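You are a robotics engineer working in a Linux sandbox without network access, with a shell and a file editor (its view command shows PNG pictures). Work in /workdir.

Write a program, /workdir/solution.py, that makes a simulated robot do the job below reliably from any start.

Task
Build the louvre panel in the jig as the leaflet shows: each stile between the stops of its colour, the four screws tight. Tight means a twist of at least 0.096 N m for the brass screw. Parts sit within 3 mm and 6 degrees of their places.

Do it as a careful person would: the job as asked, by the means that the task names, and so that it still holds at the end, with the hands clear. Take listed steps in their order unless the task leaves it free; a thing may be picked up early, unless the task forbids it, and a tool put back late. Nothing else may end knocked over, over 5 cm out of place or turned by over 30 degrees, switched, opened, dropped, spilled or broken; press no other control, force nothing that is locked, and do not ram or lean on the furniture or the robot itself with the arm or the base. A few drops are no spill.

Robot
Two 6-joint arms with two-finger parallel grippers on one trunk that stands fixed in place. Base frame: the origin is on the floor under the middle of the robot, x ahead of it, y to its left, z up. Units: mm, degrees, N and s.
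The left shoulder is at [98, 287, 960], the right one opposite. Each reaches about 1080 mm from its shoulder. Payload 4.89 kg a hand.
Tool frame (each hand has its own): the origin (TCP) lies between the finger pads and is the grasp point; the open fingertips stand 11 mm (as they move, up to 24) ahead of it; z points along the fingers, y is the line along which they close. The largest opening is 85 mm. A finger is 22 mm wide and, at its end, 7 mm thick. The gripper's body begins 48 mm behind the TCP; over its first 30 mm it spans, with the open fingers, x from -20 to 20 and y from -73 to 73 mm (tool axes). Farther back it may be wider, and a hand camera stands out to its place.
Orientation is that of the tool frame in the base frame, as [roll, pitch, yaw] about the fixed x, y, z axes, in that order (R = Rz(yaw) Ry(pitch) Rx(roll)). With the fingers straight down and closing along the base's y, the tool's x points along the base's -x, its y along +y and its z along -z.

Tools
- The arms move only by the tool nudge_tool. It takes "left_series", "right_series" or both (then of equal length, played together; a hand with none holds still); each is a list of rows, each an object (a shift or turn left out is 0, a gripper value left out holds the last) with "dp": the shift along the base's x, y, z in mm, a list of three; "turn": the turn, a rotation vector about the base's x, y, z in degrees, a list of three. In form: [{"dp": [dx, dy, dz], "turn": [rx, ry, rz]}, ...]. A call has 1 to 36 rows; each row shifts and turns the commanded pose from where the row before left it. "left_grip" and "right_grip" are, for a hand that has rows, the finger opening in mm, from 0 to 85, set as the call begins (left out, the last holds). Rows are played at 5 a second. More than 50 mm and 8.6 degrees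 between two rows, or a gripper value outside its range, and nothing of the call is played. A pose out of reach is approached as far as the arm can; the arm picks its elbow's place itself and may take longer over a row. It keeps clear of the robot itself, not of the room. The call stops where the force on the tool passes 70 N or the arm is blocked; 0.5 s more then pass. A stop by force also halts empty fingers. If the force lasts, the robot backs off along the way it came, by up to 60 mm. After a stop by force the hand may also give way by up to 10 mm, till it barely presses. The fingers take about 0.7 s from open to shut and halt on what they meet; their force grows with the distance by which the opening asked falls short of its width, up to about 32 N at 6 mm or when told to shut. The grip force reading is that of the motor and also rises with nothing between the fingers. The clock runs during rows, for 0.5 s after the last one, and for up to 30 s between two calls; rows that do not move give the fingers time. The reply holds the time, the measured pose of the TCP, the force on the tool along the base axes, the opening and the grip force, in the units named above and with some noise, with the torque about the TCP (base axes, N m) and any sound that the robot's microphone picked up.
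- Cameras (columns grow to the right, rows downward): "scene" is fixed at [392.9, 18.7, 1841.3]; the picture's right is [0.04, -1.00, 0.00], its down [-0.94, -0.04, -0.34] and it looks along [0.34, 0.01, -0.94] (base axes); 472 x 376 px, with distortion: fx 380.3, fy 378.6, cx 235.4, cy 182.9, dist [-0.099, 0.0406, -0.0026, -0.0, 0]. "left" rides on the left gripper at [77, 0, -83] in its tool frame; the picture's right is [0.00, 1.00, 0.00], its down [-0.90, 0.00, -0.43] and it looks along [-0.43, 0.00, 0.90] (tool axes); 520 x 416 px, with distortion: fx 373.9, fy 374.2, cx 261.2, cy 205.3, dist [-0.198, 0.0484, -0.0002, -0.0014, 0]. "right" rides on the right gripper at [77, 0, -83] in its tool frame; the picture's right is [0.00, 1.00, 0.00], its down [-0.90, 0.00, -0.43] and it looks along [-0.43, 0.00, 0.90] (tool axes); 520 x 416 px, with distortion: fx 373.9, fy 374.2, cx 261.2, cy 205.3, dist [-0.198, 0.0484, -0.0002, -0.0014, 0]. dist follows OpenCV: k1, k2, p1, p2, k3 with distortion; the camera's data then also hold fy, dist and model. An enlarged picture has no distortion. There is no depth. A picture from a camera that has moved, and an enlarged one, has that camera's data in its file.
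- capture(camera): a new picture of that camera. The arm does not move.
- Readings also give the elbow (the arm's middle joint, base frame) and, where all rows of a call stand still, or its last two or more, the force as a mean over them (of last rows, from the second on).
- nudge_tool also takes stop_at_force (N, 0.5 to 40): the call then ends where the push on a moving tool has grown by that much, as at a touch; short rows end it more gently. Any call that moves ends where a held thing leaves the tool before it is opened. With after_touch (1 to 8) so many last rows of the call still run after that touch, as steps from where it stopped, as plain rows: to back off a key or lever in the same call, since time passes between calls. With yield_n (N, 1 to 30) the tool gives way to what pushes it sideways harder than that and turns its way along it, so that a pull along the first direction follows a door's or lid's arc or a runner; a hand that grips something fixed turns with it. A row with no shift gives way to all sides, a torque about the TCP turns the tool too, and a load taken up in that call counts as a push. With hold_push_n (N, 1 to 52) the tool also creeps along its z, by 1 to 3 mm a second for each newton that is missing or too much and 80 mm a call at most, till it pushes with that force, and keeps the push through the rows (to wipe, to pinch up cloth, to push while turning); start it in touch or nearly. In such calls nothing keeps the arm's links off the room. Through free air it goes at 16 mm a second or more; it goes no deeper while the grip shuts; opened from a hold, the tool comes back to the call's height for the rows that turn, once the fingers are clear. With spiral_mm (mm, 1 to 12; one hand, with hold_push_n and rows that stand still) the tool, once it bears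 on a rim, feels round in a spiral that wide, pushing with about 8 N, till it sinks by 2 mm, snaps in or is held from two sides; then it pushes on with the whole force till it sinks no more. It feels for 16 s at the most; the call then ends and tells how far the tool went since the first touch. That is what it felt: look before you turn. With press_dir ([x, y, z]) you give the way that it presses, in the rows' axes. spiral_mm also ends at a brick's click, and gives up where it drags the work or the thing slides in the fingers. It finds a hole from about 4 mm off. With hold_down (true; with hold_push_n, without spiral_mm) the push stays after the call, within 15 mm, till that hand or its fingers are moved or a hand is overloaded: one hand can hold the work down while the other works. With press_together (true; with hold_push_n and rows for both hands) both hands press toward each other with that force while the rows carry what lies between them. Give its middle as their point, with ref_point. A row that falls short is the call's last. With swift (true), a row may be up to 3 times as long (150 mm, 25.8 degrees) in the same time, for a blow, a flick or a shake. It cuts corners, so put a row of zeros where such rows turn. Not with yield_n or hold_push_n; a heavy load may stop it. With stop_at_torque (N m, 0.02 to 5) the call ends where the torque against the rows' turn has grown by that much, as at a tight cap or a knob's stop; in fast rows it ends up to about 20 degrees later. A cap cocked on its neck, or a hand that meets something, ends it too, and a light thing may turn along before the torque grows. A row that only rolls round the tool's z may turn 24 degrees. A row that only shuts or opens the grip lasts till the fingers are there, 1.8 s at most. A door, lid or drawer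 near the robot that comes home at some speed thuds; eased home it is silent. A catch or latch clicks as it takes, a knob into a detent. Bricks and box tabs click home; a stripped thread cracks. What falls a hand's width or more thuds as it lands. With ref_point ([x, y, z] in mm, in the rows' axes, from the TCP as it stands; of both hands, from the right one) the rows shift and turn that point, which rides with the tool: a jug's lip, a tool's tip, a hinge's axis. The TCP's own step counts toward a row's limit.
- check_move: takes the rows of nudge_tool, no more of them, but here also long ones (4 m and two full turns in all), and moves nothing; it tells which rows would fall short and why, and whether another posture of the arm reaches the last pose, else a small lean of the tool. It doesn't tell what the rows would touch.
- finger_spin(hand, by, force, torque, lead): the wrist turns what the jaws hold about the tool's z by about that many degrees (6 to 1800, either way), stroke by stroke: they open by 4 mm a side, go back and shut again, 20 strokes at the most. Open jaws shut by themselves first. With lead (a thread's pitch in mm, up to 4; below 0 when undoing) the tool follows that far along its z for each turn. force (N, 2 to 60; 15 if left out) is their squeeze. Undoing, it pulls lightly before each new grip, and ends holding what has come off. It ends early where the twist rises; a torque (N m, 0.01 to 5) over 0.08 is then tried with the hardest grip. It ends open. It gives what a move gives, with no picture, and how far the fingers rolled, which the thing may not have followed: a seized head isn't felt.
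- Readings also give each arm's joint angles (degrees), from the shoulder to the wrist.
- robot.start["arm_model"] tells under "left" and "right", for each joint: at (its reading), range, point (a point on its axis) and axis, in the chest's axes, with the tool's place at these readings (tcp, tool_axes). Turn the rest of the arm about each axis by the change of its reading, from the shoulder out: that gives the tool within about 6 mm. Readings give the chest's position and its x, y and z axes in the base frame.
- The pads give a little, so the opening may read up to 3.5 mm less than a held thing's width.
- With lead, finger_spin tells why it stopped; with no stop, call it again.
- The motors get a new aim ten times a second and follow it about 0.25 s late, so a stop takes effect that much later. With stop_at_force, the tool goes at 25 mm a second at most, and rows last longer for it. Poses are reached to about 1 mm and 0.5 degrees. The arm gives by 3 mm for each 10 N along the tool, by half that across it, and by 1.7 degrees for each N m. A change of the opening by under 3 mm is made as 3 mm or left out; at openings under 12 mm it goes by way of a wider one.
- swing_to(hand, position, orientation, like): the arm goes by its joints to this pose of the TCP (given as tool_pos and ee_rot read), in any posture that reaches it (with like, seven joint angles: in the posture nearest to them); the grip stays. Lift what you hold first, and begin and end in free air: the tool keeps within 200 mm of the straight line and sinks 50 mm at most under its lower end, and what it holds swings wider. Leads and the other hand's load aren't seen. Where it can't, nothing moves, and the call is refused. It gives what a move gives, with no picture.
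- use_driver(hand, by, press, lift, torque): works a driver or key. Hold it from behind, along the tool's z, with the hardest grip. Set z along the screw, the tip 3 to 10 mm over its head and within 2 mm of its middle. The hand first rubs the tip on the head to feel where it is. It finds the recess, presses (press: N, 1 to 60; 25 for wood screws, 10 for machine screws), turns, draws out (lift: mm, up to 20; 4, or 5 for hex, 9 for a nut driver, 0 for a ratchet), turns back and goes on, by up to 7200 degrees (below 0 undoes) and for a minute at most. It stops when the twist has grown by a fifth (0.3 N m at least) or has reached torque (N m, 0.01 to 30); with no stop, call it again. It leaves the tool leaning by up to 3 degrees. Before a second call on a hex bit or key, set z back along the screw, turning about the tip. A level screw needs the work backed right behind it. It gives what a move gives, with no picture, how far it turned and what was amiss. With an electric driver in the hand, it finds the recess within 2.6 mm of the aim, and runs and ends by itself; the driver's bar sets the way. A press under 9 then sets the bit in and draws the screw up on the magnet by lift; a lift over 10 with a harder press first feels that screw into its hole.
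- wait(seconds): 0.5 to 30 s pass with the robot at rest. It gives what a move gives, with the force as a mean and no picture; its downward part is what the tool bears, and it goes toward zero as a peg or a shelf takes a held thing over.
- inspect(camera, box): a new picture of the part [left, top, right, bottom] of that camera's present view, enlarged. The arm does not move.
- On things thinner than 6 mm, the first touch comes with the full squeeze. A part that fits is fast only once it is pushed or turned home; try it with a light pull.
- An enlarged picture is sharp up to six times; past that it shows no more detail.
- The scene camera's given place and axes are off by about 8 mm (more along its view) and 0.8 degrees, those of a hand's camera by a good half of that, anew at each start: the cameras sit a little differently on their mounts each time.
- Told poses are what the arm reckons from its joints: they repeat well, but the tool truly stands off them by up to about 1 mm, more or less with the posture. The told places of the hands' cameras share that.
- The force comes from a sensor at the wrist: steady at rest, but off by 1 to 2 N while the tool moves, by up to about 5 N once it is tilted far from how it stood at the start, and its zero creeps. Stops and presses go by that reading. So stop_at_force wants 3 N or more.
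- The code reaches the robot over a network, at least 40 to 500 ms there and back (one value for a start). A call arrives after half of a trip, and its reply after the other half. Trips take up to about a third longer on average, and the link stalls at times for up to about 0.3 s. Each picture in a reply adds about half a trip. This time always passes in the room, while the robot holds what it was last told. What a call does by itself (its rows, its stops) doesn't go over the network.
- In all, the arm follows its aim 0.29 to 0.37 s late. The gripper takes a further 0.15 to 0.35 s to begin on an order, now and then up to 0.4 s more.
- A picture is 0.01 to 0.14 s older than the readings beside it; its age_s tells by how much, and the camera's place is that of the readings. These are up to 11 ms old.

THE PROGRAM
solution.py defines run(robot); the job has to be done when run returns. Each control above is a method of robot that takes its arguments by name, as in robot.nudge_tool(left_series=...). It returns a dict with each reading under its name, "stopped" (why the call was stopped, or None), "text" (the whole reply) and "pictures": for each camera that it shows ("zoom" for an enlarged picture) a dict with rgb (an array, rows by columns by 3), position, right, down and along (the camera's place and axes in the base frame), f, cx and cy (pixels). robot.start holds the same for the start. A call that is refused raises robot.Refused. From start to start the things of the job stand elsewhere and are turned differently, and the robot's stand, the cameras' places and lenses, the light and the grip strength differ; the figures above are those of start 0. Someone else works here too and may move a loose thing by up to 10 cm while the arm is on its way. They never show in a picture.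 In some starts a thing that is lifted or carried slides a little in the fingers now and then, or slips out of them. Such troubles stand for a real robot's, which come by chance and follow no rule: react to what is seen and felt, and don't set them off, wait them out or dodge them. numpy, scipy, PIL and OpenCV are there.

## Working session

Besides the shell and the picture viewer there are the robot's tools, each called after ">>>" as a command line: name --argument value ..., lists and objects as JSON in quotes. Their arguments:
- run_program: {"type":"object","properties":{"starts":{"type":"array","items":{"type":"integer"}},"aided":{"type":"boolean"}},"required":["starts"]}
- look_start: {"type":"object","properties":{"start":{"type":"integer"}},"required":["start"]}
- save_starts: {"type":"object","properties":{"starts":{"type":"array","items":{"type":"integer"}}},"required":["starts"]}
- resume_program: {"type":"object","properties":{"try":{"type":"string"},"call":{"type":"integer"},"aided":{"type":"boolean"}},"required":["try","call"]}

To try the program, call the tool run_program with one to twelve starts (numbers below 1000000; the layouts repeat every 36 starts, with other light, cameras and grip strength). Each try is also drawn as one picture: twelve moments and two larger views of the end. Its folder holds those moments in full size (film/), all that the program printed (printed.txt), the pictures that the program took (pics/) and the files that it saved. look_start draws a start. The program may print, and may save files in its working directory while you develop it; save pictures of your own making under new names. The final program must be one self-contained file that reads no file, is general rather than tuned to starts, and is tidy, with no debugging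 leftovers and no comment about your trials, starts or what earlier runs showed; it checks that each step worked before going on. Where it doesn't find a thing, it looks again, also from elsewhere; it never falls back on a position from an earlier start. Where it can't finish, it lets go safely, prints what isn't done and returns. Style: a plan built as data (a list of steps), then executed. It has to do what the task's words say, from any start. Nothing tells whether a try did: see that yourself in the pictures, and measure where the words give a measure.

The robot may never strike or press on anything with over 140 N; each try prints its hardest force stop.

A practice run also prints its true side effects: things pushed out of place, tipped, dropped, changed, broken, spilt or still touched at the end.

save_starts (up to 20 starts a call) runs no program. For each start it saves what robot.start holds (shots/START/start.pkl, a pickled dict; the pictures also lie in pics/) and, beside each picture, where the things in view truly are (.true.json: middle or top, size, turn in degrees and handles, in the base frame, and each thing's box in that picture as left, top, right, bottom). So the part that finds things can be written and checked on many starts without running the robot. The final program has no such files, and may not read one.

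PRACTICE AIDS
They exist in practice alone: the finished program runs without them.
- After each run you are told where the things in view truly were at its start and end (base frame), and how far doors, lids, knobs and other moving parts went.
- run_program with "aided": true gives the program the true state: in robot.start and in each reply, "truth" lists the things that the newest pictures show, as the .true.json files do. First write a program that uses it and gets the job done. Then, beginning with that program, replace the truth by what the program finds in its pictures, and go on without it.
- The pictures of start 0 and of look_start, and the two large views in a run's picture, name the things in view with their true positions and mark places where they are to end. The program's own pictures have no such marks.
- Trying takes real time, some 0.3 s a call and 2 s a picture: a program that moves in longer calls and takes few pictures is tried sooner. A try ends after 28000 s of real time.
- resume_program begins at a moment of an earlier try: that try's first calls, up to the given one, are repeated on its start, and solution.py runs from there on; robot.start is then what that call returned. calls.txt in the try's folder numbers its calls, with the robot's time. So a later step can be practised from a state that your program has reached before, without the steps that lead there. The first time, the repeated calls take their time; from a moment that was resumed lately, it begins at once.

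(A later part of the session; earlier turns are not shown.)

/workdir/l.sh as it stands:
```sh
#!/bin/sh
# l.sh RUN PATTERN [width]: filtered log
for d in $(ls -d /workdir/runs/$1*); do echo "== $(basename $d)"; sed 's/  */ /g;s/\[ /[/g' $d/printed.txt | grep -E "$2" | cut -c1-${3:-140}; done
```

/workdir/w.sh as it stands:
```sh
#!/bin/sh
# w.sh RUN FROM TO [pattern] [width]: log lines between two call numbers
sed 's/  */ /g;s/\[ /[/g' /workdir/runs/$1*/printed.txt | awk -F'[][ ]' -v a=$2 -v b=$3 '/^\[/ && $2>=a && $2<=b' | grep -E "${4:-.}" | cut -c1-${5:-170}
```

>>> run_program --starts '[1024,1026,1028,1034,1035,1036,1037,1038,1039,1040,1041,1042]'

```text
start 1024: the program ran to its end; ended at 1817 s after 978 calls; force stops 0; side effects: none; picture: runs/068_start1024/film.png
truly, at the start (base frame, mm): red-tipped stile middle [771.0, -162.0, 758.0], turned 0.0 degrees; louvre rail middle [883.0, -454.0, 758.0], turned -91.0 degrees; cover bead middle [780.0, -289.0, 754.0], turned 3.0 degrees; blue-tipped stile middle [819.0, -228.0, 758.0], turned 0.0 degrees; louvre rail middle [804.0, -576.0, 758.0], turned 26.0 degrees; cover bead middle [783.0, -350.0, 754.0], turned 3.0 degrees; louvre slat middle [729.0, 425.0, 767.0], turned 110.0 degrees; louvre slat middle [730.0, 393.0, 767.0], turned 90.0 degrees; louvre slat middle [730.0, 361.0, 767.0], turned 110.0 degrees; louvre slat middle [731.0, 329.0, 767.0], turned 90.0 degrees; louvre slat middle [731.0, 297.0, 767.0], turned 110.0 degrees; louvre slat middle [732.0, 265.0, 767.0], turned 90.0 degrees; brass screw middle [935.0, 438.0, 756.0], turned -103.0 degrees; brass screw middle [923.0, 389.0, 756.0], turned -103.0 degrees; brass screw middle [912.0, 340.0, 756.0], turned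 -103.0 degrees; brass screw middle [868.0, 232.0, 743.0], turned 132.0 degrees
truly, at the end (base frame, mm): red-tipped stile middle [688.0, 49.0, 770.0], turned -90.0 degrees; louvre rail middle [779.0, 169.0, 770.0], turned -90.0 degrees; cover bead middle [688.0, 50.0, 792.0], turned -90.0 degrees; blue-tipped stile middle [868.0, 49.0, 770.0], turned -90.0 degrees; louvre rail middle [777.0, -71.0, 770.0], turned -90.0 degrees; cover bead middle [868.0, 49.0, 792.0], turned 90.0 degrees; louvre slat middle [778.0, 34.0, 771.0], turned -90.0 degrees; louvre slat middle [778.0, -30.0, 771.0], turned -90.0 degrees; louvre slat middle [778.0, 98.0, 771.0], turned -90.0 degrees; louvre slat middle [778.0, 130.0, 771.0], turned -90.0 degrees; louvre slat middle [778.0, 66.0, 771.0], turned -90.0 degrees; louvre slat middle [778.0, 2.0, 771.0], turned -90.0 degrees; brass screw middle [683.0, -21.0, 788.0], turned 96.0 degrees; brass screw middle [873.0, -21.0, 788.0], turned 118.0 degrees; cross screwdriver middle [690.0, 542.0, 841.0], turned 26.0 degrees; electric cross screwdriver middle [766.0, 578.0, 899.0], turned 27.0 degrees
truly, parts that move: way bar (green end pushed in: it drives in; red: o slides from -5 (shut) to 5 (open) mm: 5 at the start, 5 to 5 on the way, 5 at the end; electric cross screwdriver shaft turns from 0 (shut) to 360 (open) degrees: -7792.5 at the start, -7792.5 to -7792.5 on the way, -7792.5 at the end

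start 1026: the program ran to its end; ended at 1787 s after 982 calls; force stops 0; side effects: none; picture: runs/068_start1026/film.png
truly, at the start (base frame, mm): red-tipped stile middle [768.0, -202.0, 758.0], turned -2.0 degrees; louvre rail middle [759.0, -500.0, 758.0], turned -97.0 degrees; cover bead middle [820.0, -342.0, 754.0], turned -8.0 degrees; blue-tipped stile middle [839.0, -274.0, 758.0], turned 0.0 degrees; louvre rail middle [764.0, -594.0, 758.0], turned 106.0 degrees; cover bead middle [811.0, -403.0, 754.0], turned -8.0 degrees; louvre slat middle [744.0, 371.0, 767.0], turned 45.0 degrees; louvre slat middle [744.0, 339.0, 767.0], turned 45.0 degrees; louvre slat middle [743.0, 307.0, 767.0], turned 45.0 degrees; louvre slat middle [743.0, 275.0, 767.0], turned 45.0 degrees; louvre slat middle [743.0, 243.0, 767.0], turned 45.0 degrees; louvre slat middle [742.0, 211.0, 767.0], turned 45.0 degrees; brass screw middle [968.0, 478.0, 743.0], turned 134.0 degrees; brass screw middle [892.0, 312.0, 756.0], turned -93.0 degrees; brass screw middle [889.0, 262.0, 756.0], turned -93.0 degrees; brass screw middle [886.0, 212.0, 756.0], turned -93.0 degrees
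truly, at the end (base frame, mm): red-tipped stile middle [688.0, 0.0, 770.0], turned -90.0 degrees; louvre rail middle [777.0, -120.0, 770.0], turned 90.0 degrees; cover bead middle [689.0, 1.0, 792.0], turned -90.0 degrees; blue-tipped stile middle [868.0, -1.0, 770.0], turned -90.0 degrees; louvre rail middle [779.0, 120.0, 770.0], turned 90.0 degrees; cover bead middle [868.0, -1.0, 792.0], turned 90.0 degrees; louvre slat middle [778.0, -48.0, 771.0], turned -90.0 degrees; louvre slat middle [778.0, -16.0, 771.0], turned -90.0 degrees; louvre slat middle [779.0, 80.0, 771.0], turned -90.0 degrees; louvre slat middle [778.0, 48.0, 771.0], turned -90.0 degrees; louvre slat middle [778.0, -80.0, 771.0], turned -90.0 degrees; louvre slat middle [778.0, 16.0, 771.0], turned -90.0 degrees; brass screw middle [683.0, -70.0, 788.0], turned -175.0 degrees; brass screw middle [873.0, -71.0, 788.0], turned 109.0 degrees; cross screwdriver middle [701.0, 470.0, 841.0], turned 11.0 degrees; electric cross screwdriver middle [785.0, 486.0, 899.0], turned 11.0 degrees
truly, parts that move: way bar (green end pushed in: it drives in; red: o slides from -5 (shut) to 5 (open) mm: 5 at the start, 5 to 5 on the way, 5 at the end; electric cross screwdriver shaft turns from 0 (shut) to 360 (open) degrees: -1939.3 at the start, -7806.5 to -1939.3 on the way, -7806.4 at the end

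start 1028: the program ran to its end; ended at 1747 s after 1004 calls; force stops 0; side effects: none; picture: runs/068_start1028/film.png
truly, at the start (base frame, mm): red-tipped stile middle [828.0, -305.0, 758.0], turned 4.0 degrees; louvre rail middle [782.0, -583.0, 758.0], turned -94.0 degrees; cover bead middle [833.0, -444.0, 754.0], turned 3.0 degrees; blue-tipped stile middle [840.0, -376.0, 758.0], turned -2.0 degrees; louvre rail middle [857.0, -705.0, 758.0], turned 175.0 degrees; cover bead middle [836.0, -506.0, 754.0], turned 3.0 degrees; louvre slat middle [765.0, 262.0, 767.0], turned 90.0 degrees; louvre slat middle [765.0, 230.0, 767.0], turned 90.0 degrees; louvre slat middle [764.0, 198.0, 767.0], turned 90.0 degrees; louvre slat middle [764.0, 166.0, 767.0], turned 90.0 degrees; louvre slat middle [763.0, 134.0, 767.0], turned 90.0 degrees; louvre slat middle [763.0, 102.0, 767.0], turned 90.0 degrees; brass screw middle [1034.0, 274.0, 743.0], turned 93.0 degrees; brass screw middle [962.0, 225.0, 756.0], turned -102.0 degrees; brass screw middle [951.0, 176.0, 756.0], turned -102.0 degrees; brass screw middle [940.0, 127.0, 756.0], turned -102.0 degrees
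truly, at the end (base frame, mm): red-tipped stile middle [738.0, -100.0, 770.0], turned -90.0 degrees; louvre rail middle [827.0, -220.0, 770.0], turned 90.0 degrees; cover bead middle [917.0, -101.0, 792.0], turned 90.0 degrees; blue-tipped stile middle [918.0, -100.0, 770.0], turned -90.0 degrees; louvre rail middle [829.0, 20.0, 770.0], turned 90.0 degrees; cover bead middle [739.0, -99.0, 792.0], turned -90.0 degrees; louvre slat middle [828.0, -116.0, 771.0], turned -90.0 degrees; louvre slat middle [828.0, -84.0, 771.0], turned -90.0 degrees; louvre slat middle [828.0, -148.0, 771.0], turned -90.0 degrees; louvre slat middle [828.0, -52.0, 771.0], turned -90.0 degrees; louvre slat middle [828.0, -180.0, 771.0], turned -90.0 degrees; louvre slat middle [828.0, -20.0, 771.0], turned -90.0 degrees; brass screw middle [733.0, -30.0, 788.0], turned 147.0 degrees; brass screw middle [733.0, -170.0, 788.0], turned 103.0 degrees; cross screwdriver middle [772.0, 382.0, 841.0], turned 26.0 degrees; electric cross screwdriver middle [848.0, 421.0, 899.0], turned 26.0 degrees
truly, parts that move: electric cross screwdriver shaft turns from 0 (shut) to 360 (open) degrees: -0 at the start, -7837.6 to -0 on the way, -7837.6 at the end; way bar (green end pushed in: it drives in; red: o slides from -5 (shut) to 5 (open) mm: 5 at the start, 5 to 5 on the way, 5 at the end

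start 1034: the program ran to its end; ended at 1905 s after 971 calls; force stops 0; side effects: none; picture: runs/068_start1034/film.png
truly, at the start (base frame, mm): red-tipped stile middle [811.0, -276.0, 758.0], turned -2.0 degrees; louvre rail middle [852.0, -561.0, 758.0], turned 97.0 degrees; cover bead middle [833.0, -397.0, 754.0], turned 6.0 degrees; blue-tipped stile middle [829.0, -334.0, 758.0], turned 0.0 degrees; louvre rail middle [886.0, -633.0, 758.0], turned -79.0 degrees; cover bead middle [798.0, -462.0, 754.0], turned 3.0 degrees; louvre slat middle [730.0, 321.0, 767.0], turned 90.0 degrees; louvre slat middle [729.0, 289.0, 767.0], turned 90.0 degrees; louvre slat middle [727.0, 257.0, 767.0], turned 90.0 degrees; louvre slat middle [726.0, 225.0, 767.0], turned 90.0 degrees; louvre slat middle [724.0, 193.0, 767.0], turned 90.0 degrees; louvre slat middle [723.0, 161.0, 767.0], turned 90.0 degrees; brass screw middle [872.0, 337.0, 756.0], turned -85.0 degrees; brass screw middle [876.0, 287.0, 756.0], turned -85.0 degrees; brass screw middle [881.0, 237.0, 756.0], turned -85.0 degrees; brass screw middle [885.0, 187.0, 756.0], turned -85.0 degrees
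truly, at the end (base frame, mm): red-tipped stile middle [688.0, -50.0, 770.0], turned -90.0 degrees; louvre rail middle [779.0, 69.0, 770.0], turned 90.0 degrees; cover bead middle [688.0, -50.0, 792.0], turned -90.0 degrees; blue-tipped stile middle [868.0, -50.0, 770.0], turned -90.0 degrees; louvre rail middle [777.0, -171.0, 770.0], turned -90.0 degrees; cover bead middle [868.0, -51.0, 792.0], turned 90.0 degrees; louvre slat middle [778.0, -130.0, 771.0], turned -90.0 degrees; louvre slat middle [778.0, -66.0, 771.0], turned -90.0 degrees; louvre slat middle [778.0, -2.0, 771.0], turned -90.0 degrees; louvre slat middle [778.0, 30.0, 771.0], turned -90.0 degrees; louvre slat middle [778.0, -34.0, 771.0], turned -90.0 degrees; louvre slat middle [778.0, -98.0, 771.0], turned -90.0 degrees; brass screw middle [683.0, -120.0, 788.0], turned 119.0 degrees; brass screw middle [873.0, 20.0, 788.0], turned -168.0 degrees; cross screwdriver middle [719.0, 468.0, 841.0], turned -20.0 degrees; electric cross screwdriver middle [798.0, 437.0, 899.0], turned -20.0 degrees
truly, parts that move: way bar (green end pushed in: it drives in; red: o slides from -5 (shut) to 5 (open) mm: 5 at the start, 5 to 5 on the way, 5 at the end; electric cross screwdriver shaft turns from 0 (shut) to 360 (open) degrees: -7687.2 at the start, -7728.5 to -7687.2 on the way, -7728.5 at the end

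start 1035: the program ran to its end; ended at 2115 s after 1117 calls; force stops 0; side effects: none; picture: runs/068_start1035/film.png
truly, at the start (base frame, mm): red-tipped stile middle [856.0, -282.0, 758.0], turned -4.0 degrees; louvre rail middle [790.0, -546.0, 758.0], turned -83.0 degrees; cover bead middle [779.0, -398.0, 754.0], turned 1.0 degrees; blue-tipped stile middle [839.0, -343.0, 758.0], turned -179.0 degrees; louvre rail middle [689.0, -679.0, 758.0], turned 28.0 degrees; cover bead middle [825.0, -463.0, 751.0], turned 6.0 degrees; louvre slat middle [714.0, 317.0, 767.0], turned 180.0 degrees; louvre slat middle [714.0, 285.0, 767.0], turned 180.0 degrees; louvre slat middle [714.0, 253.0, 767.0], turned 180.0 degrees; louvre slat middle [713.0, 221.0, 767.0], turned 180.0 degrees; louvre slat middle [713.0, 189.0, 767.0], turned 180.0 degrees; louvre slat middle [713.0, 157.0, 767.0], turned 180.0 degrees; brass screw middle [952.0, 392.0, 743.0], turned 64.0 degrees; brass screw middle [896.0, 267.0, 756.0], turned -104.0 degrees; brass screw middle [884.0, 218.0, 756.0], turned -104.0 degrees; brass screw middle [872.0, 170.0, 756.0], turned -104.0 degrees
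truly, at the end (base frame, mm): red-tipped stile middle [688.0, -50.0, 770.0], turned -90.0 degrees; louvre rail middle [777.0, -170.0, 770.0], turned -90.0 degrees; cover bead middle [688.0, -51.0, 792.0], turned -90.0 degrees; blue-tipped stile middle [868.0, -51.0, 770.0], turned -90.0 degrees; louvre rail middle [779.0, 70.0, 770.0], turned -90.0 degrees; cover bead middle [868.0, -50.0, 792.0], turned 90.0 degrees; louvre slat middle [778.0, -66.0, 771.0], turned -90.0 degrees; louvre slat middle [778.0, -130.0, 771.0], turned -90.0 degrees; louvre slat middle [778.0, -2.0, 771.0], turned -90.0 degrees; louvre slat middle [779.0, 30.0, 771.0], turned -90.0 degrees; louvre slat middle [778.0, -98.0, 771.0], turned -90.0 degrees; louvre slat middle [778.0, -34.0, 771.0], turned -90.0 degrees; brass screw middle [683.0, -120.0, 788.0], turned 83.0 degrees; brass screw middle [873.0, 19.0, 788.0], turned 128.0 degrees; cross screwdriver middle [694.0, 444.0, 841.0], turned 21.0 degrees; electric cross screwdriver middle [775.0, 473.0, 899.0], turned 22.0 degrees
truly, parts that move: way bar (green end pushed in: it drives in; red: o slides from -5 (shut) to 5 (open) mm: 5 at the start, 5 to 5 on the way, 5 at the end; electric cross screwdriver shaft turns from 0 (shut) to 360 (open) degrees: -1904 at the start, -7712.9 to -1904 on the way, -7712.9 at the end

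start 1036: the program ran to its end; ended at 1678 s after 823 calls; force stops 0; side effects: none; picture: runs/068_start1036/film.png
truly, at the start (base frame, mm): red-tipped stile middle [764.0, -273.0, 758.0], turned -1.0 degrees; louvre rail middle [779.0, -536.0, 758.0], turned -86.0 degrees; cover bead middle [776.0, -388.0, 754.0], turned -6.0 degrees; blue-tipped stile middle [827.0, -322.0, 758.0], turned 0.0 degrees; louvre rail middle [838.0, -627.0, 758.0], turned -93.0 degrees; cover bead middle [769.0, -450.0, 754.0], turned -6.0 degrees; louvre slat middle [718.0, 341.0, 767.0], turned 14.0 degrees; louvre slat middle [723.0, 309.0, 767.0], turned 14.0 degrees; louvre slat middle [727.0, 278.0, 767.0], turned 90.0 degrees; louvre slat middle [732.0, 246.0, 767.0], turned 14.0 degrees; louvre slat middle [736.0, 214.0, 767.0], turned 27.0 degrees; louvre slat middle [741.0, 183.0, 767.0], turned 90.0 degrees; brass screw middle [882.0, 361.0, 743.0], turned 137.0 degrees; brass screw middle [918.0, 247.0, 756.0], turned -82.0 degrees; brass screw middle [924.0, 198.0, 756.0], turned -82.0 degrees; brass screw middle [931.0, 148.0, 756.0], turned -82.0 degrees
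truly, at the end (base frame, mm): red-tipped stile middle [688.0, -50.0, 770.0], turned -90.0 degrees; louvre rail middle [779.0, 70.0, 770.0], turned -90.0 degrees; cover bead middle [689.0, -50.0, 792.0], turned -91.0 degrees; blue-tipped stile middle [868.0, -50.0, 770.0], turned -90.0 degrees; louvre rail middle [777.0, -170.0, 770.0], turned 90.0 degrees; cover bead middle [867.0, -50.0, 792.0], turned 90.0 degrees; louvre slat middle [778.0, -130.0, 771.0], turned -90.0 degrees; louvre slat middle [778.0, -34.0, 771.0], turned -90.0 degrees; louvre slat middle [778.0, -66.0, 771.0], turned -90.0 degrees; louvre slat middle [778.0, 30.0, 771.0], turned -90.0 degrees; louvre slat middle [778.0, -2.0, 771.0], turned -90.0 degrees; louvre slat middle [778.0, -98.0, 771.0], turned -90.0 degrees; brass screw middle [683.0, -120.0, 788.0], turned 153.0 degrees; brass screw middle [873.0, 20.0, 788.0], turned -144.0 degrees; cross screwdriver middle [718.0, 424.0, 841.0], turned 1.0 degrees; electric cross screwdriver middle [805.0, 423.0, 899.0], turned 1.0 degrees
truly, parts that move: way bar (green end pushed in: it drives in; red: o slides from -5 (shut) to 5 (open) mm: 5 at the start, 5 to 5 on the way, 5 at the end; electric cross screwdriver shaft turns from 0 (shut) to 360 (open) degrees: -1938.8 at the start, -7802.5 to -1938.8 on the way, -7802.5 at the end

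start 1037: the program ran to its end; ended at 1706 s after 828 calls; force stops 0; side effects: none; picture: runs/068_start1037/film.png
truly, at the start (base frame, mm): red-tipped stile middle [763.0, -267.0, 758.0], turned -176.0 degrees; louvre rail middle [713.0, -529.0, 758.0], turned 95.0 degrees; cover bead middle [757.0, -399.0, 754.0], turned -2.0 degrees; blue-tipped stile middle [791.0, -336.0, 758.0], turned 2.0 degrees; louvre rail middle [800.0, -626.0, 758.0], turned 119.0 degrees; cover bead middle [754.0, -461.0, 754.0], turned -2.0 degrees; louvre slat middle [713.0, 326.0, 767.0], turned 0.0 degrees; louvre slat middle [715.0, 294.0, 767.0], turned 0.0 degrees; louvre slat middle [716.0, 262.0, 767.0], turned 0.0 degrees; louvre slat middle [718.0, 230.0, 767.0], turned 0.0 degrees; louvre slat middle [719.0, 198.0, 767.0], turned 0.0 degrees; louvre slat middle [720.0, 166.0, 767.0], turned 0.0 degrees; brass screw middle [894.0, 282.0, 743.0], turned 15.0 degrees; brass screw middle [954.0, 287.0, 756.0], turned -88.0 degrees; brass screw middle [955.0, 237.0, 756.0], turned -88.0 degrees; brass screw middle [957.0, 187.0, 756.0], turned -88.0 degrees
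truly, at the end (base frame, mm): red-tipped stile middle [688.0, -50.0, 770.0], turned -90.0 degrees; louvre rail middle [779.0, 70.0, 770.0], turned 90.0 degrees; cover bead middle [689.0, -50.0, 792.0], turned -90.0 degrees; blue-tipped stile middle [868.0, -50.0, 770.0], turned -90.0 degrees; louvre rail middle [778.0, -170.0, 770.0], turned 90.0 degrees; cover bead middle [868.0, -51.0, 792.0], turned 90.0 degrees; louvre slat middle [778.0, -34.0, 771.0], turned -90.0 degrees; louvre slat middle [778.0, -130.0, 771.0], turned -90.0 degrees; louvre slat middle [778.0, -2.0, 771.0], turned -90.0 degrees; louvre slat middle [779.0, 30.0, 771.0], turned -90.0 degrees; louvre slat middle [778.0, -98.0, 771.0], turned -90.0 degrees; louvre slat middle [778.0, -66.0, 771.0], turned -90.0 degrees; brass screw middle [683.0, -120.0, 788.0], turned 98.0 degrees; cross screwdriver middle [700.0, 461.0, 841.0], turned -27.0 degrees; electric cross screwdriver middle [777.0, 424.0, 899.0], turned -27.0 degrees; way bar (green end pushed in: it drives in; red: o middle [774.0, 419.0, 849.0], slid to 5.0 (shut -5.0, open 5.0)
truly, parts that move: way bar (green end pushed in: it drives in; red: o slides from -5 (shut) to 5 (open) mm: 5 at the start, 5 to 5 on the way, 5 at the end; electric cross screwdriver shaft turns from 0 (shut) to 360 (open) degrees: -0 at the start, -7637.1 to -0 on the way, -7637.1 at the end

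start 1038: the program ran to its end; ended at 2038 s after 939 calls; force stops 0; side effects: none; picture: runs/068_start1038/film.png
truly, at the start (base frame, mm): red-tipped stile middle [760.0, -264.0, 758.0], turned 6.0 degrees; louvre rail middle [859.0, -571.0, 758.0], turned -85.0 degrees; cover bead middle [791.0, -409.0, 754.0], turned 0.0 degrees; blue-tipped stile middle [783.0, -327.0, 758.0], turned 0.0 degrees; louvre rail middle [733.0, -646.0, 758.0], turned -98.0 degrees; cover bead middle [791.0, -471.0, 754.0], turned 0.0 degrees; louvre slat middle [721.0, 322.0, 767.0], turned -90.0 degrees; louvre slat middle [724.0, 290.0, 767.0], turned -90.0 degrees; louvre slat middle [727.0, 258.0, 767.0], turned 7.0 degrees; louvre slat middle [730.0, 226.0, 767.0], turned -90.0 degrees; louvre slat middle [733.0, 194.0, 767.0], turned -90.0 degrees; louvre slat middle [736.0, 163.0, 767.0], turned 14.0 degrees; brass screw middle [875.0, 344.0, 756.0], turned -91.0 degrees; brass screw middle [874.0, 294.0, 756.0], turned -91.0 degrees; brass screw middle [873.0, 244.0, 756.0], turned -91.0 degrees; brass screw middle [872.0, 194.0, 756.0], turned -91.0 degrees
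truly, at the end (base frame, mm): red-tipped stile middle [688.0, -50.0, 770.0], turned -90.0 degrees; louvre rail middle [778.0, -170.0, 770.0], turned -90.0 degrees; cover bead middle [868.0, -51.0, 792.0], turned 90.0 degrees; blue-tipped stile middle [868.0, -51.0, 770.0], turned -90.0 degrees; louvre rail middle [778.0, 70.0, 770.0], turned 90.0 degrees; cover bead middle [688.0, -50.0, 792.0], turned -90.0 degrees; louvre slat middle [778.0, -34.0, 771.0], turned -90.0 degrees; louvre slat middle [778.0, -66.0, 771.0], turned -90.0 degrees; louvre slat middle [778.0, -2.0, 771.0], turned -90.0 degrees; louvre slat middle [778.0, 30.0, 771.0], turned -90.0 degrees; louvre slat middle [778.0, -130.0, 771.0], turned -90.0 degrees; louvre slat middle [778.0, -98.0, 771.0], turned -90.0 degrees; brass screw middle [683.0, -120.0, 788.0], turned -172.0 degrees; brass screw middle [873.0, 19.0, 788.0], turned 142.0 degrees; electric cross screwdriver middle [859.0, 479.0, 899.0], turned 25.0 degrees; way bar (green end pushed in: it drives in; red: o middle [860.0, 475.0, 848.0], slid to 5.0 (shut -5.0, open 5.0)
truly, parts that move: way bar (green end pushed in: it drives in; red: o slides from -5 (shut) to 5 (open) mm: 5 at the start, 5 to 5 on the way, 5 at the end; electric cross screwdriver shaft turns from 0 (shut) to 360 (open) degrees: -1979.2 at the start, -7706.6 to -1979.2 on the way, -7706.6 at the end

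start 1039: the program ran to its end; ended at 2029 s after 972 calls; force stops 0; side effects: none; picture: runs/068_start1039/film.png
truly, at the start (base frame, mm): red-tipped stile middle [837.0, -255.0, 758.0], turned -9.0 degrees; louvre rail middle [866.0, -523.0, 758.0], turned -90.0 degrees; cover bead middle [783.0, -392.0, 754.0], turned 0.0 degrees; blue-tipped stile middle [770.0, -333.0, 758.0], turned 1.0 degrees; louvre rail middle [862.0, -604.0, 758.0], turned -102.0 degrees; cover bead middle [783.0, -454.0, 754.0], turned 0.0 degrees; louvre slat middle [707.0, 327.0, 767.0], turned 45.0 degrees; louvre slat middle [712.0, 296.0, 767.0], turned 45.0 degrees; louvre slat middle [717.0, 264.0, 767.0], turned 90.0 degrees; louvre slat middle [722.0, 233.0, 767.0], turned 45.0 degrees; louvre slat middle [727.0, 201.0, 767.0], turned 90.0 degrees; louvre slat middle [732.0, 169.0, 767.0], turned 45.0 degrees; brass screw middle [955.0, 402.0, 743.0], turned -23.0 degrees; brass screw middle [908.0, 280.0, 756.0], turned -52.0 degrees; brass screw middle [939.0, 241.0, 756.0], turned -52.0 degrees; brass screw middle [970.0, 201.0, 756.0], turned -52.0 degrees
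truly, at the end (base frame, mm): red-tipped stile middle [688.0, -50.0, 770.0], turned -90.0 degrees; louvre rail middle [778.0, -170.0, 770.0], turned -90.0 degrees; cover bead middle [689.0, -50.0, 792.0], turned -90.0 degrees; blue-tipped stile middle [868.0, -50.0, 770.0], turned -90.0 degrees; louvre rail middle [778.0, 70.0, 770.0], turned 90.0 degrees; cover bead middle [867.0, -49.0, 792.0], turned 90.0 degrees; louvre slat middle [778.0, -1.0, 771.0], turned -90.0 degrees; louvre slat middle [778.0, -129.0, 771.0], turned -90.0 degrees; louvre slat middle [778.0, -97.0, 771.0], turned -90.0 degrees; louvre slat middle [778.0, 31.0, 771.0], turned -90.0 degrees; louvre slat middle [778.0, -33.0, 771.0], turned -90.0 degrees; louvre slat middle [778.0, -65.0, 771.0], turned -90.0 degrees; brass screw middle [683.0, -120.0, 788.0], turned 134.0 degrees; brass screw middle [873.0, 20.0, 788.0], turned -121.0 degrees; cross screwdriver middle [779.0, 477.0, 841.0], turned -5.0 degrees; electric cross screwdriver middle [863.0, 473.0, 899.0], turned -4.0 degrees
truly, parts that move: way bar (green end pushed in: it drives in; red: o slides from -5 (shut) to 5 (open) mm: 5 at the start, 5 to 5 on the way, 5 at the end; electric cross screwdriver shaft turns from 0 (shut) to 360 (open) degrees: -2034.3 at the start, -7891.2 to -2034.3 on the way, -7891.2 at the end

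start 1040: the program ran to its end; ended at 1921 s after 992 calls; force stops 0; side effects: none; picture: runs/068_start1040/film.png
truly, at the start (base frame, mm): red-tipped stile middle [806.0, -167.0, 758.0], turned -2.0 degrees; louvre rail middle [833.0, -435.0, 758.0], turned -90.0 degrees; cover bead middle [839.0, -30.0, 756.0], turned -2.0 degrees; blue-tipped stile middle [774.0, -226.0, 758.0], turned 2.0 degrees; louvre rail middle [715.0, -570.0, 758.0], turned 173.0 degrees; cover bead middle [834.0, -362.0, 754.0], turned -3.0 degrees; louvre slat middle [707.0, 443.0, 767.0], turned 0.0 degrees; louvre slat middle [712.0, 412.0, 767.0], turned 0.0 degrees; louvre slat middle [717.0, 380.0, 767.0], turned 0.0 degrees; louvre slat middle [722.0, 349.0, 767.0], turned 0.0 degrees; louvre slat middle [727.0, 317.0, 767.0], turned 0.0 degrees; louvre slat middle [732.0, 285.0, 767.0], turned 0.0 degrees; brass screw middle [1062.0, 370.0, 743.0], turned -13.0 degrees; brass screw middle [1017.0, 296.0, 756.0], turned -129.0 degrees; brass screw middle [986.0, 258.0, 756.0], turned -129.0 degrees; brass screw middle [875.0, 264.0, 743.0], turned 124.0 degrees
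truly, at the end (base frame, mm): red-tipped stile middle [688.0, 50.0, 770.0], turned -90.0 degrees; louvre rail middle [778.0, -70.0, 770.0], turned -90.0 degrees; cover bead middle [868.0, 49.0, 792.0], turned 90.0 degrees; blue-tipped stile middle [868.0, 49.0, 770.0], turned -90.0 degrees; louvre rail middle [779.0, 169.0, 770.0], turned -90.0 degrees; cover bead middle [689.0, 50.0, 792.0], turned -90.0 degrees; louvre slat middle [778.0, 66.0, 771.0], turned -90.0 degrees; louvre slat middle [778.0, 2.0, 771.0], turned -90.0 degrees; louvre slat middle [778.0, 34.0, 771.0], turned -90.0 degrees; louvre slat middle [778.0, 130.0, 771.0], turned -90.0 degrees; louvre slat middle [778.0, 98.0, 771.0], turned -90.0 degrees; louvre slat middle [778.0, -30.0, 771.0], turned -90.0 degrees; brass screw middle [873.0, -21.0, 788.0], turned 115.0 degrees; cross screwdriver middle [701.0, 534.0, 841.0], turned 9.0 degrees; electric cross screwdriver middle [785.0, 545.0, 899.0], turned 9.0 degrees; way bar (green end pushed in: it drives in; red: o middle [786.0, 541.0, 848.0], slid to 5.0 (shut -5.0, open 5.0)
truly, parts that move: electric cross screwdriver shaft turns from 0 (shut) to 360 (open) degrees: -0 at the start, -7803.5 to -0 on the way, -7803.5 at the end; way bar (green end pushed in: it drives in; red: o slides from -5 (shut) to 5 (open) mm: 5 at the start, 5 to 5 on the way, 5 at the end

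start 1041: the program ran to its end; ended at 1944 s after 1094 calls; force stops 0; side effects: none; picture: runs/068_start1041/film.png
truly, at the start (base frame, mm): red-tipped stile middle [919.0, -312.0, 758.0], turned -1.0 degrees; louvre rail middle [803.0, -575.0, 758.0], turned -90.0 degrees; cover bead middle [845.0, -452.0, 754.0], turned -2.0 degrees; blue-tipped stile middle [820.0, -371.0, 758.0], turned -4.0 degrees; louvre rail middle [765.0, -659.0, 758.0], turned 113.0 degrees; cover bead middle [843.0, -514.0, 754.0], turned -2.0 degrees; louvre slat middle [760.0, 270.0, 767.0], turned 27.0 degrees; louvre slat middle [762.0, 238.0, 767.0], turned 27.0 degrees; louvre slat middle [763.0, 206.0, 767.0], turned 27.0 degrees; louvre slat middle [764.0, 174.0, 767.0], turned 27.0 degrees; louvre slat middle [765.0, 142.0, 767.0], turned 27.0 degrees; louvre slat middle [766.0, 110.0, 767.0], turned 27.0 degrees; brass screw middle [1020.0, 277.0, 743.0], turned -179.0 degrees; brass screw middle [904.0, 239.0, 756.0], turned -90.0 degrees; brass screw middle [903.0, 189.0, 756.0], turned -90.0 degrees; brass screw middle [926.0, 95.0, 743.0], turned 102.0 degrees
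truly, at the end (base frame, mm): red-tipped stile middle [738.0, -100.0, 770.0], turned -90.0 degrees; louvre rail middle [829.0, 20.0, 770.0], turned -90.0 degrees; cover bead middle [918.0, -100.0, 792.0], turned 90.0 degrees; blue-tipped stile middle [918.0, -100.0, 770.0], turned -90.0 degrees; louvre rail middle [827.0, -220.0, 770.0], turned 90.0 degrees; cover bead middle [739.0, -100.0, 792.0], turned -90.0 degrees; louvre slat middle [828.0, -84.0, 771.0], turned -90.0 degrees; louvre slat middle [828.0, -148.0, 771.0], turned -90.0 degrees; louvre slat middle [828.0, -52.0, 771.0], turned -90.0 degrees; louvre slat middle [828.0, -20.0, 771.0], turned -90.0 degrees; louvre slat middle [828.0, -180.0, 771.0], turned -90.0 degrees; louvre slat middle [828.0, -116.0, 771.0], turned -90.0 degrees; brass screw middle [733.0, -30.0, 788.0], turned 91.0 degrees; brass screw middle [923.0, -170.0, 788.0], turned 123.0 degrees; cross screwdriver middle [760.0, 404.0, 841.0], turned 19.0 degrees; electric cross screwdriver middle [836.0, 432.0, 899.0], turned 20.0 degrees
truly, parts that move: way bar (green end pushed in: it drives in; red: o slides from -5 (shut) to 5 (open) mm: 5 at the start, 5 to 5 on the way, 5 at the end; electric cross screwdriver shaft turns from 0 (shut) to 360 (open) degrees: -3830.4 at the start, -7711.9 to -3830.4 on the way, -7711.9 at the end

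start 1042: the program ran to its end; ended at 1842 s after 1029 calls; force stops 0; side effects: none; picture: runs/068_start1042/film.png
truly, at the start (base frame, mm): red-tipped stile middle [836.0, -180.0, 758.0], turned 0.0 degrees; louvre rail middle [749.0, -428.0, 758.0], turned -90.0 degrees; cover bead middle [807.0, -302.0, 754.0], turned 0.0 degrees; blue-tipped stile middle [773.0, -237.0, 758.0], turned 2.0 degrees; louvre rail middle [840.0, -508.0, 758.0], turned -66.0 degrees; cover bead middle [806.0, -364.0, 754.0], turned 0.0 degrees; louvre slat middle [737.0, 451.0, 767.0], turned -72.0 degrees; louvre slat middle [740.0, 419.0, 767.0], turned -72.0 degrees; louvre slat middle [743.0, 388.0, 767.0], turned -72.0 degrees; louvre slat middle [745.0, 356.0, 767.0], turned -114.0 degrees; louvre slat middle [748.0, 324.0, 767.0], turned -72.0 degrees; louvre slat middle [751.0, 292.0, 767.0], turned -72.0 degrees; brass screw middle [870.0, 481.0, 743.0], turned 152.0 degrees; brass screw middle [926.0, 317.0, 756.0], turned -85.0 degrees; brass screw middle [930.0, 268.0, 756.0], turned -85.0 degrees; brass screw middle [839.0, 242.0, 743.0], turned -117.0 degrees
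truly, at the end (base frame, mm): red-tipped stile middle [688.0, 50.0, 770.0], turned -90.0 degrees; louvre rail middle [778.0, 170.0, 770.0], turned 90.0 degrees; cover bead middle [867.0, 50.0, 792.0], turned 90.0 degrees; blue-tipped stile middle [868.0, 50.0, 770.0], turned -90.0 degrees; louvre rail middle [777.0, -70.0, 770.0], turned -90.0 degrees; cover bead middle [689.0, 51.0, 792.0], turned -90.0 degrees; louvre slat middle [778.0, 2.0, 771.0], turned -90.0 degrees; louvre slat middle [778.0, 34.0, 771.0], turned -90.0 degrees; louvre slat middle [778.0, 66.0, 771.0], turned -90.0 degrees; louvre slat middle [778.0, 130.0, 771.0], turned -90.0 degrees; louvre slat middle [778.0, 98.0, 771.0], turned -90.0 degrees; louvre slat middle [777.0, -30.0, 771.0], turned -90.0 degrees; brass screw middle [873.0, -20.0, 788.0], turned 115.0 degrees; cross screwdriver middle [695.0, 560.0, 841.0], turned 25.0 degrees; electric cross screwdriver middle [768.0, 594.0, 899.0], turned 25.0 degrees; way bar (green end pushed in: it drives in; red: o middle [772.0, 590.0, 848.0], slid to 5.0 (shut -5.0, open 5.0)
truly, parts that move: way bar (green end pushed in: it drives in; red: o slides from -5 (shut) to 5 (open) mm: 5 at the start, 5 to 5 on the way, 5 at the end; electric cross screwdriver shaft turns from 0 (shut) to 360 (open) degrees: -1936.6 at the start, -7798 to -1936.6 on the way, -7798 at the end
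```

```bash
cd /workdir; ./l.sh 068 'TROUBLE|FAILED|ALL DONE|Trace|LEANT|STOP|HUNT|SOUND.*thud' 150 | grep -v FORCED
```

```text
== 068_start1024
[80 144] TROUBLE lay the red stile the fingers did not close on the red stile None None
[313 585] TROUBLE slide in slat 2 the right hand finds no place to go to None None
[497 919] HUNT slat 5 [777.54 169.48 770. ] <[777.5 169.4 807.7] r[0.1 0. 0.2]> 0.96 0.78
[607 1135] STOP nudge_tool stopped in row 3 (right hand): the held thing left the tool; the commanded pose is now the measured one
[609 1137] TROUBLE lay the far bead the bead 1 has slipped out of the right hand None None
[630 1168] HUNT bead 1 [783.99 -349.91 770. ] <[784.1 -349.8 754.9] r[-1.2 0.1 3.3]> 0.91 0.90
[978 1817] ALL DONE
== 068_start1026
[306 563] HUNT slat 2 [778.9 121.75 770. ] <[779.4 121.5 807.1] r[-0.1 -0. 179.8]> 0.96 0.70
[510 936] HUNT slat 5 [778.35 121.52 770. ] <[778.8 121.4 807.7] r[-0.1 0.1 179.4]> 0.96 0.81
[982 1787] ALL DONE
== 068_start1028
[586 1004] STOP nudge_tool stopped in row 9 (right hand): the held thing left the tool; the commanded pose is now the measured one
[588 1005] TROUBLE lay the far bead the bead 1 has slipped out of the right hand None None
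[609 1033] HUNT bead 1 [921.28 -278.59 770. ] <[907.6 -326. 744.4] r[2.2 0.1 39. ]> 0.98 0.98
[798 1372] STOP nudge_tool stopped in row 25 (left hand): the held thing left the tool; the commanded pose is now the measured one
[800 1374] TROUBLE stand screw 4 in its hole the screw 4 has slipped out of the left hand None None
[1004 1746] ALL DONE
== 068_start1034
[307 604] HUNT slat 2 [778.53 68.8 770. ] <[778.1 69.2 807.7] r[179.9 0.1 -0.4]> 0.95 0.58
[515 1012] HUNT slat 5 [778.32 67.76 770. ] <[777.9 67.9 807.5] r[-179.9 -0.1 179.7]> 0.95 0.55
[971 1905] ALL DONE
== 068_start1035
[77 135] HUNT rail 2 [775.82 -539.18 770. ] <[789.8 -546.3 758.3] r[-0.2 -0. 7.2]> 0.94 0.87
[91 166] STOP nudge_tool stopped in row 13 (right hand): the held thing left the tool; the commanded pose is now the measured one
[93 168] TROUBLE lay the red stile the red stile has slipped out of the right hand None None
[114 203] HUNT red stile [741.02 -103.42 770. ] <[747.5 -147.2 769.4] r[88. 1.4 -76.2]> 0.88 0.76
[162 311] HUNT red stile [779.21 -71.89 770. ] <[779.7 -71.4 770.2] r[-0.6 0.1 90. ]> 0.82 0.75
[392 753] HUNT slat 2 [775.73 68.97 770. ] <[776.1 68.7 807.2] r[-0.1 0.1 0.1]> 0.98 0.80
[597 1138] HUNT slat 5 [778.24 69.2 770. ] <[778.1 69.4 807.3] r[0. 0. 0.]> 0.97 0.90
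[614 1172] TROUBLE slide in slat 5 something else came up with the slat 5 None None
[639 1215] HUNT slat 5 [778.41 69.41 770. ] <[778.4 69.3 806.9] r[-0.2 0.2 0.1]> 0.97 0.78
[1117 2115] ALL DONE
== 068_start1036
[823 1678] ALL DONE
== 068_start1037
[828 1706] ALL DONE
== 068_start1038
[308 674] HUNT slat 2 [779.01 71.72 770. ] <[779.5 71.5 807.9] r[-0.1 -0. 179.8]> 0.96 0.63
[515 1126] HUNT slat 5 [779.03 70.24 770. ] <[779.2 70.3 807.6] r[0. 0. -0.5]> 0.96 0.72
[939 2038] ALL DONE
== 068_start1039
[83 168] STOP nudge_tool stopped in row 3 (right hand): the held thing left the tool; the commanded pose is now the measured one
[85 170] TROUBLE lay the red stile the red stile has slipped out of the right hand None None
[106 210] HUNT red stile [838.23 -254.55 770. ] <[838.1 -254.7 758.9] r[0. 0.2 -8.8]> 0.86 0.79
[501 1071] STOP nudge_tool stopped in row 6 (left hand): the held thing left the tool; the commanded pose is now the measured one
[503 1073] TROUBLE slide in slat 6 the slat 6 has slipped out of the left hand None None
[528 1121] HUNT slat 6 [671.97 314.02 770. ] <[672. 298.5 765.3] r[-88.8 -8.7 171.6]> 0.86 0.84
[547 1160] TROUBLE slide in slat 6 the slat has shifted in the left hand None None
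[556 1182] TROUBLE slide in slat 6 the slat has shifted in the left hand None None
[972 2028] ALL DONE
== 068_start1040
[308 590] TROUBLE slide in slat 2 the right hand finds no place to go to None None
[486 933] HUNT slat 5 [776.62 170.19 770. ] <[776.8 170.3 807.5] r[-179.8 0.1 -0.4]> 0.95 0.70
[992 1921] ALL DONE
== 068_start1041
[107 185] TROUBLE lay the blue stile the blue stile does not show where it was None None
[372 625] HUNT slat 2 [825.51 21.4 770. ] <[826.1 21.7 808.7] r[0.1 0.2 0.1]> 0.96 0.66
[602 1030] HUNT slat 5 [827.63 20.46 770. ] <[827.5 21. 809. ] r[-0. -0.3 179.8]> 0.96 0.77
[1094 1944] ALL DONE
== 068_start1042
[215 367] TROUBLE fit the left rail the rail 1 does not go down into its place None None
[408 719] TROUBLE slide in slat 3 the slat 3 is not where it was None None
[437 769] STOP nudge_tool stopped in row 6 (left hand): the held thing left the tool; the commanded pose is now the measured one
[439 770] TROUBLE slide in slat 3 the slat 3 has slipped out of the left hand None None
[464 812] HUNT slat 3 [763.8 315.79 770. ] <[737.7 375.4 781.7] r[179.8 0. -178.2]> 0.91 0.87
[1029 1842] ALL DONE
```

```bash
cd /workdir && echo 1024; ./w.sh 068_start1024 70 82 . 200; echo 1035; ./w.sh 068_start1035 598 656 'grasp|gripped|weight|TROUB' 200; echo 1039; ./w.sh 068_start1039 529 580 'grasp|gripped|weight|TROUB|watch|meeting|taken' 200; echo 1041; ./w.sh 068_start1041 100 125 'refit|found blue|TROUB' 200; echo 1042; ./w.sh 068_start1042 400 410 . 200; for d in runs/06[3-8]*; do grep -h ' weight ' $d/printed.txt; done | awk '{n=$4; if (n=="red"||n=="blue") n="stile"; print n, $(NF-1)}' | python3 -c "
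import sys,collections,numpy as np
D=collections.defaultdict(list)
for l in sys.stdin: a,b=l.split();D[a].append(float(b))
for k,v in D.items(): print(k,len(v),np.percentile(v,[0,1,50,99,100]).round(2),np.sort(v)[-5:])
"
```

```text
1024
[72 130] refit red stile 0.90 0.79 <[770.8 -162.3 758.6] r[0.1 0. -0.5]> [0.21 0.24 -0.15 0.07 0.03 0. ]
[72 130] grasp red stile 0.00 30.00 40.00 <[-0. 0. 16.7] r[180. 0. 180.]>
[76 137] refit red stile 0.93 0.72 <[771. -162.3 758.4] r[-0. -0.1 -0.5]> [0.26 -0.06 0.39 -0. -0.08 0.01]
[77 140] gripped 40.00 [-0.6 0.1 2.1] [-0.43 0.35 23.8 -0. -0.2 -0.05]
[80 144] TROUBLE lay the red stile the fingers did not close on the red stile None None
1035
[600 1146] grasp slat 5 0.00 7.00 17.00 <[-60.2 0. 25.1] r[180. 30. 180.]>
[607 1158] gripped 6.80 [-0.78 -0.42 -0.09] [0.33 0.04 -0.12 0.26 0.01 0.01]
[610 1162] weight slat 5 2.10 0.15
[614 1172] TROUBLE slide in slat 5 something else came up with the slat 5 None None
[642 1224] grasp slat 5 1.33 7.00 17.00 <[-76.2 0. 25.1] r[180. 30. 180.]>
[649 1236] gripped 6.80 [-1.93 -0.18 0.4 ] [-0.25 -0.37 0.16 0.03 -0.03 0.11]
[652 1240] weight slat 5 0.99 0.02
1039
[531 1130] grasp slat 6 0.00 37.00 47.00 <[54.1 -21.7 -0. ] r[-90. 0. 8.]>
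[538 1144] gripped 37.90 [-0.66 0.68 1.18] [-0.23 -0.28 -0.06 0.15 -0.07 -0.01]
[541 1148] weight slat 6 1.24 0.03
[541 1148] meeting 3.72 <[728.2 -29.9 877. ] r[-45. 0. 110.]>
[546 1160] watch 0.29 0.18 [22.09 0.39 -1.63 0.13 0.48 -12.09]
[547 1160] TROUBLE slide in slat 6 the slat has shifted in the left hand None None
[550 1168] meeting 11.14 <[758.2 -69.9 877. ] r[45. 0. -0.]>
[555 1182] watch 0.25 0.11 [-2.92 -15.76 -0.75 0.06 -0.74 4.36]
[556 1182] TROUBLE slide in slat 6 the slat has shifted in the left hand None None
[559 1191] meeting 19.74 <[728.2 -29.9 877. ] r[-45. 0. 110.]>
[564 1204] watch 0.69 0.42 [-2.17 10.4 -3.89 -0.24 -1.22 -8.01]
[568 1216] taken over 7.20 [-1.28 0.56 1.97] [-0.39 -0.08 -0.04] [0.34 0.38 -0.6 -0.04 0.04 0.01]
[576 1239] watch 1.00 1.00 [1.78 0.18 3.42 -0.02 1.2 0. ]
1041
[102 178] refit blue stile 0.80 0.74 <[819.6 -370.3 758.3] r[-0.2 -0.1 175.7]> [-0.31 0.16 -0.05 0.22 -0.03 -0.06]
[106 185] refit blue stile 0.16 0.13 <[819.4 -367.7 757.8] r[0. -0. 175.9]> [-0.22 2.62 -0.21 -0.01 0.01 0.25]
[107 185] TROUBLE lay the blue stile the blue stile does not show where it was None None
[119 201] found blue stile <[892.9 -392.8 758.4] r[-0. -0.1 175.5]>
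[122 210] refit blue stile 0.77 0.74 <[892.8 -392.1 758.2] r[-0.1 -0.1 175.4]> [-0.07 0.67 -0.22 0.1 -0.02 -0.01]
1042
[402 710] refit blue stile 0.93 0.92 <[868.2 48.6 770.5] r[-0. -0. 89.9]> [0.15 0.27 0.45 0.01 -0.03 -0.03]
[402 710] refit red stile 0.79 0.61 <[687.5 49.8 770.5] r[0. 0. -90.1]> [0.18 0.03 0.51 0. -0. -0.03]
[402 710] MISS slat 2 [1. 0.44 0.2 0.4 ] [0.01 0.73 -0.65 0.01 1.39 -1.27]
[403 711] DONE 8 slide in slat 2 tries 0 cpu 37.59
[407 719] refit slat 3 0.71 0.30 <[734.9 388.6 766.7] r[5.5 -0. 4.9]> [-6.76 -0.39 -0.26 -0.03 0. 0.04]
[408 719] TROUBLE slide in slat 3 the slat 3 is not where it was None None
stile 133 [0.72 0.99 1.76 2.59 2.87] [2.45 2.46 2.47 2.65 2.87]
rail 124 [0.34 0.47 1.36 2.34 2.4 ] [1.92 1.98 2.13 2.4  2.4 ]
slat 367 [-0.41 -0.23  0.55  1.39  2.1 ] [1.33 1.51 1.55 1.91 2.1 ]
bead 126 [-0.06  0.02  0.76  2.02  2.15] [1.53 1.61 1.62 2.15 2.15]
screw 304 [-0.69 -0.4   0.52  1.27  1.41] [1.26 1.27 1.29 1.3  1.41]
driver 56 [2.55 2.79 3.72 4.28 4.3 ] [4.03 4.11 4.14 4.27 4.3 ]
```

```bash
cd /workdir && ls runs/068_start1039/v05[3-7]*; cat show.py; python3 show.py 3 1 '068_start1039/v05[3-6]*'
```

```text
runs/068_start1039/v0531_pre_slat_6_54.pkl
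runs/068_start1039/v0535_hover_slat_6_55.pkl
runs/068_start1039/v0546_watch_56.pkl
runs/068_start1039/v0555_watch_57.pkl
runs/068_start1039/v0564_watch_58.pkl
runs/068_start1039/v0576_watch_59.pkl
from dev import *
fs=sorted(f for a in sys.argv[3:] for f in glob.glob('runs/'+a))
save([label(kept(f).rgb if f.endswith('pkl') else np.array(Image.open(f).convert('RGB')),os.path.basename(f)[:-4]) for f in fs],int(sys.argv[1]),scale=float(sys.argv[2]))
```

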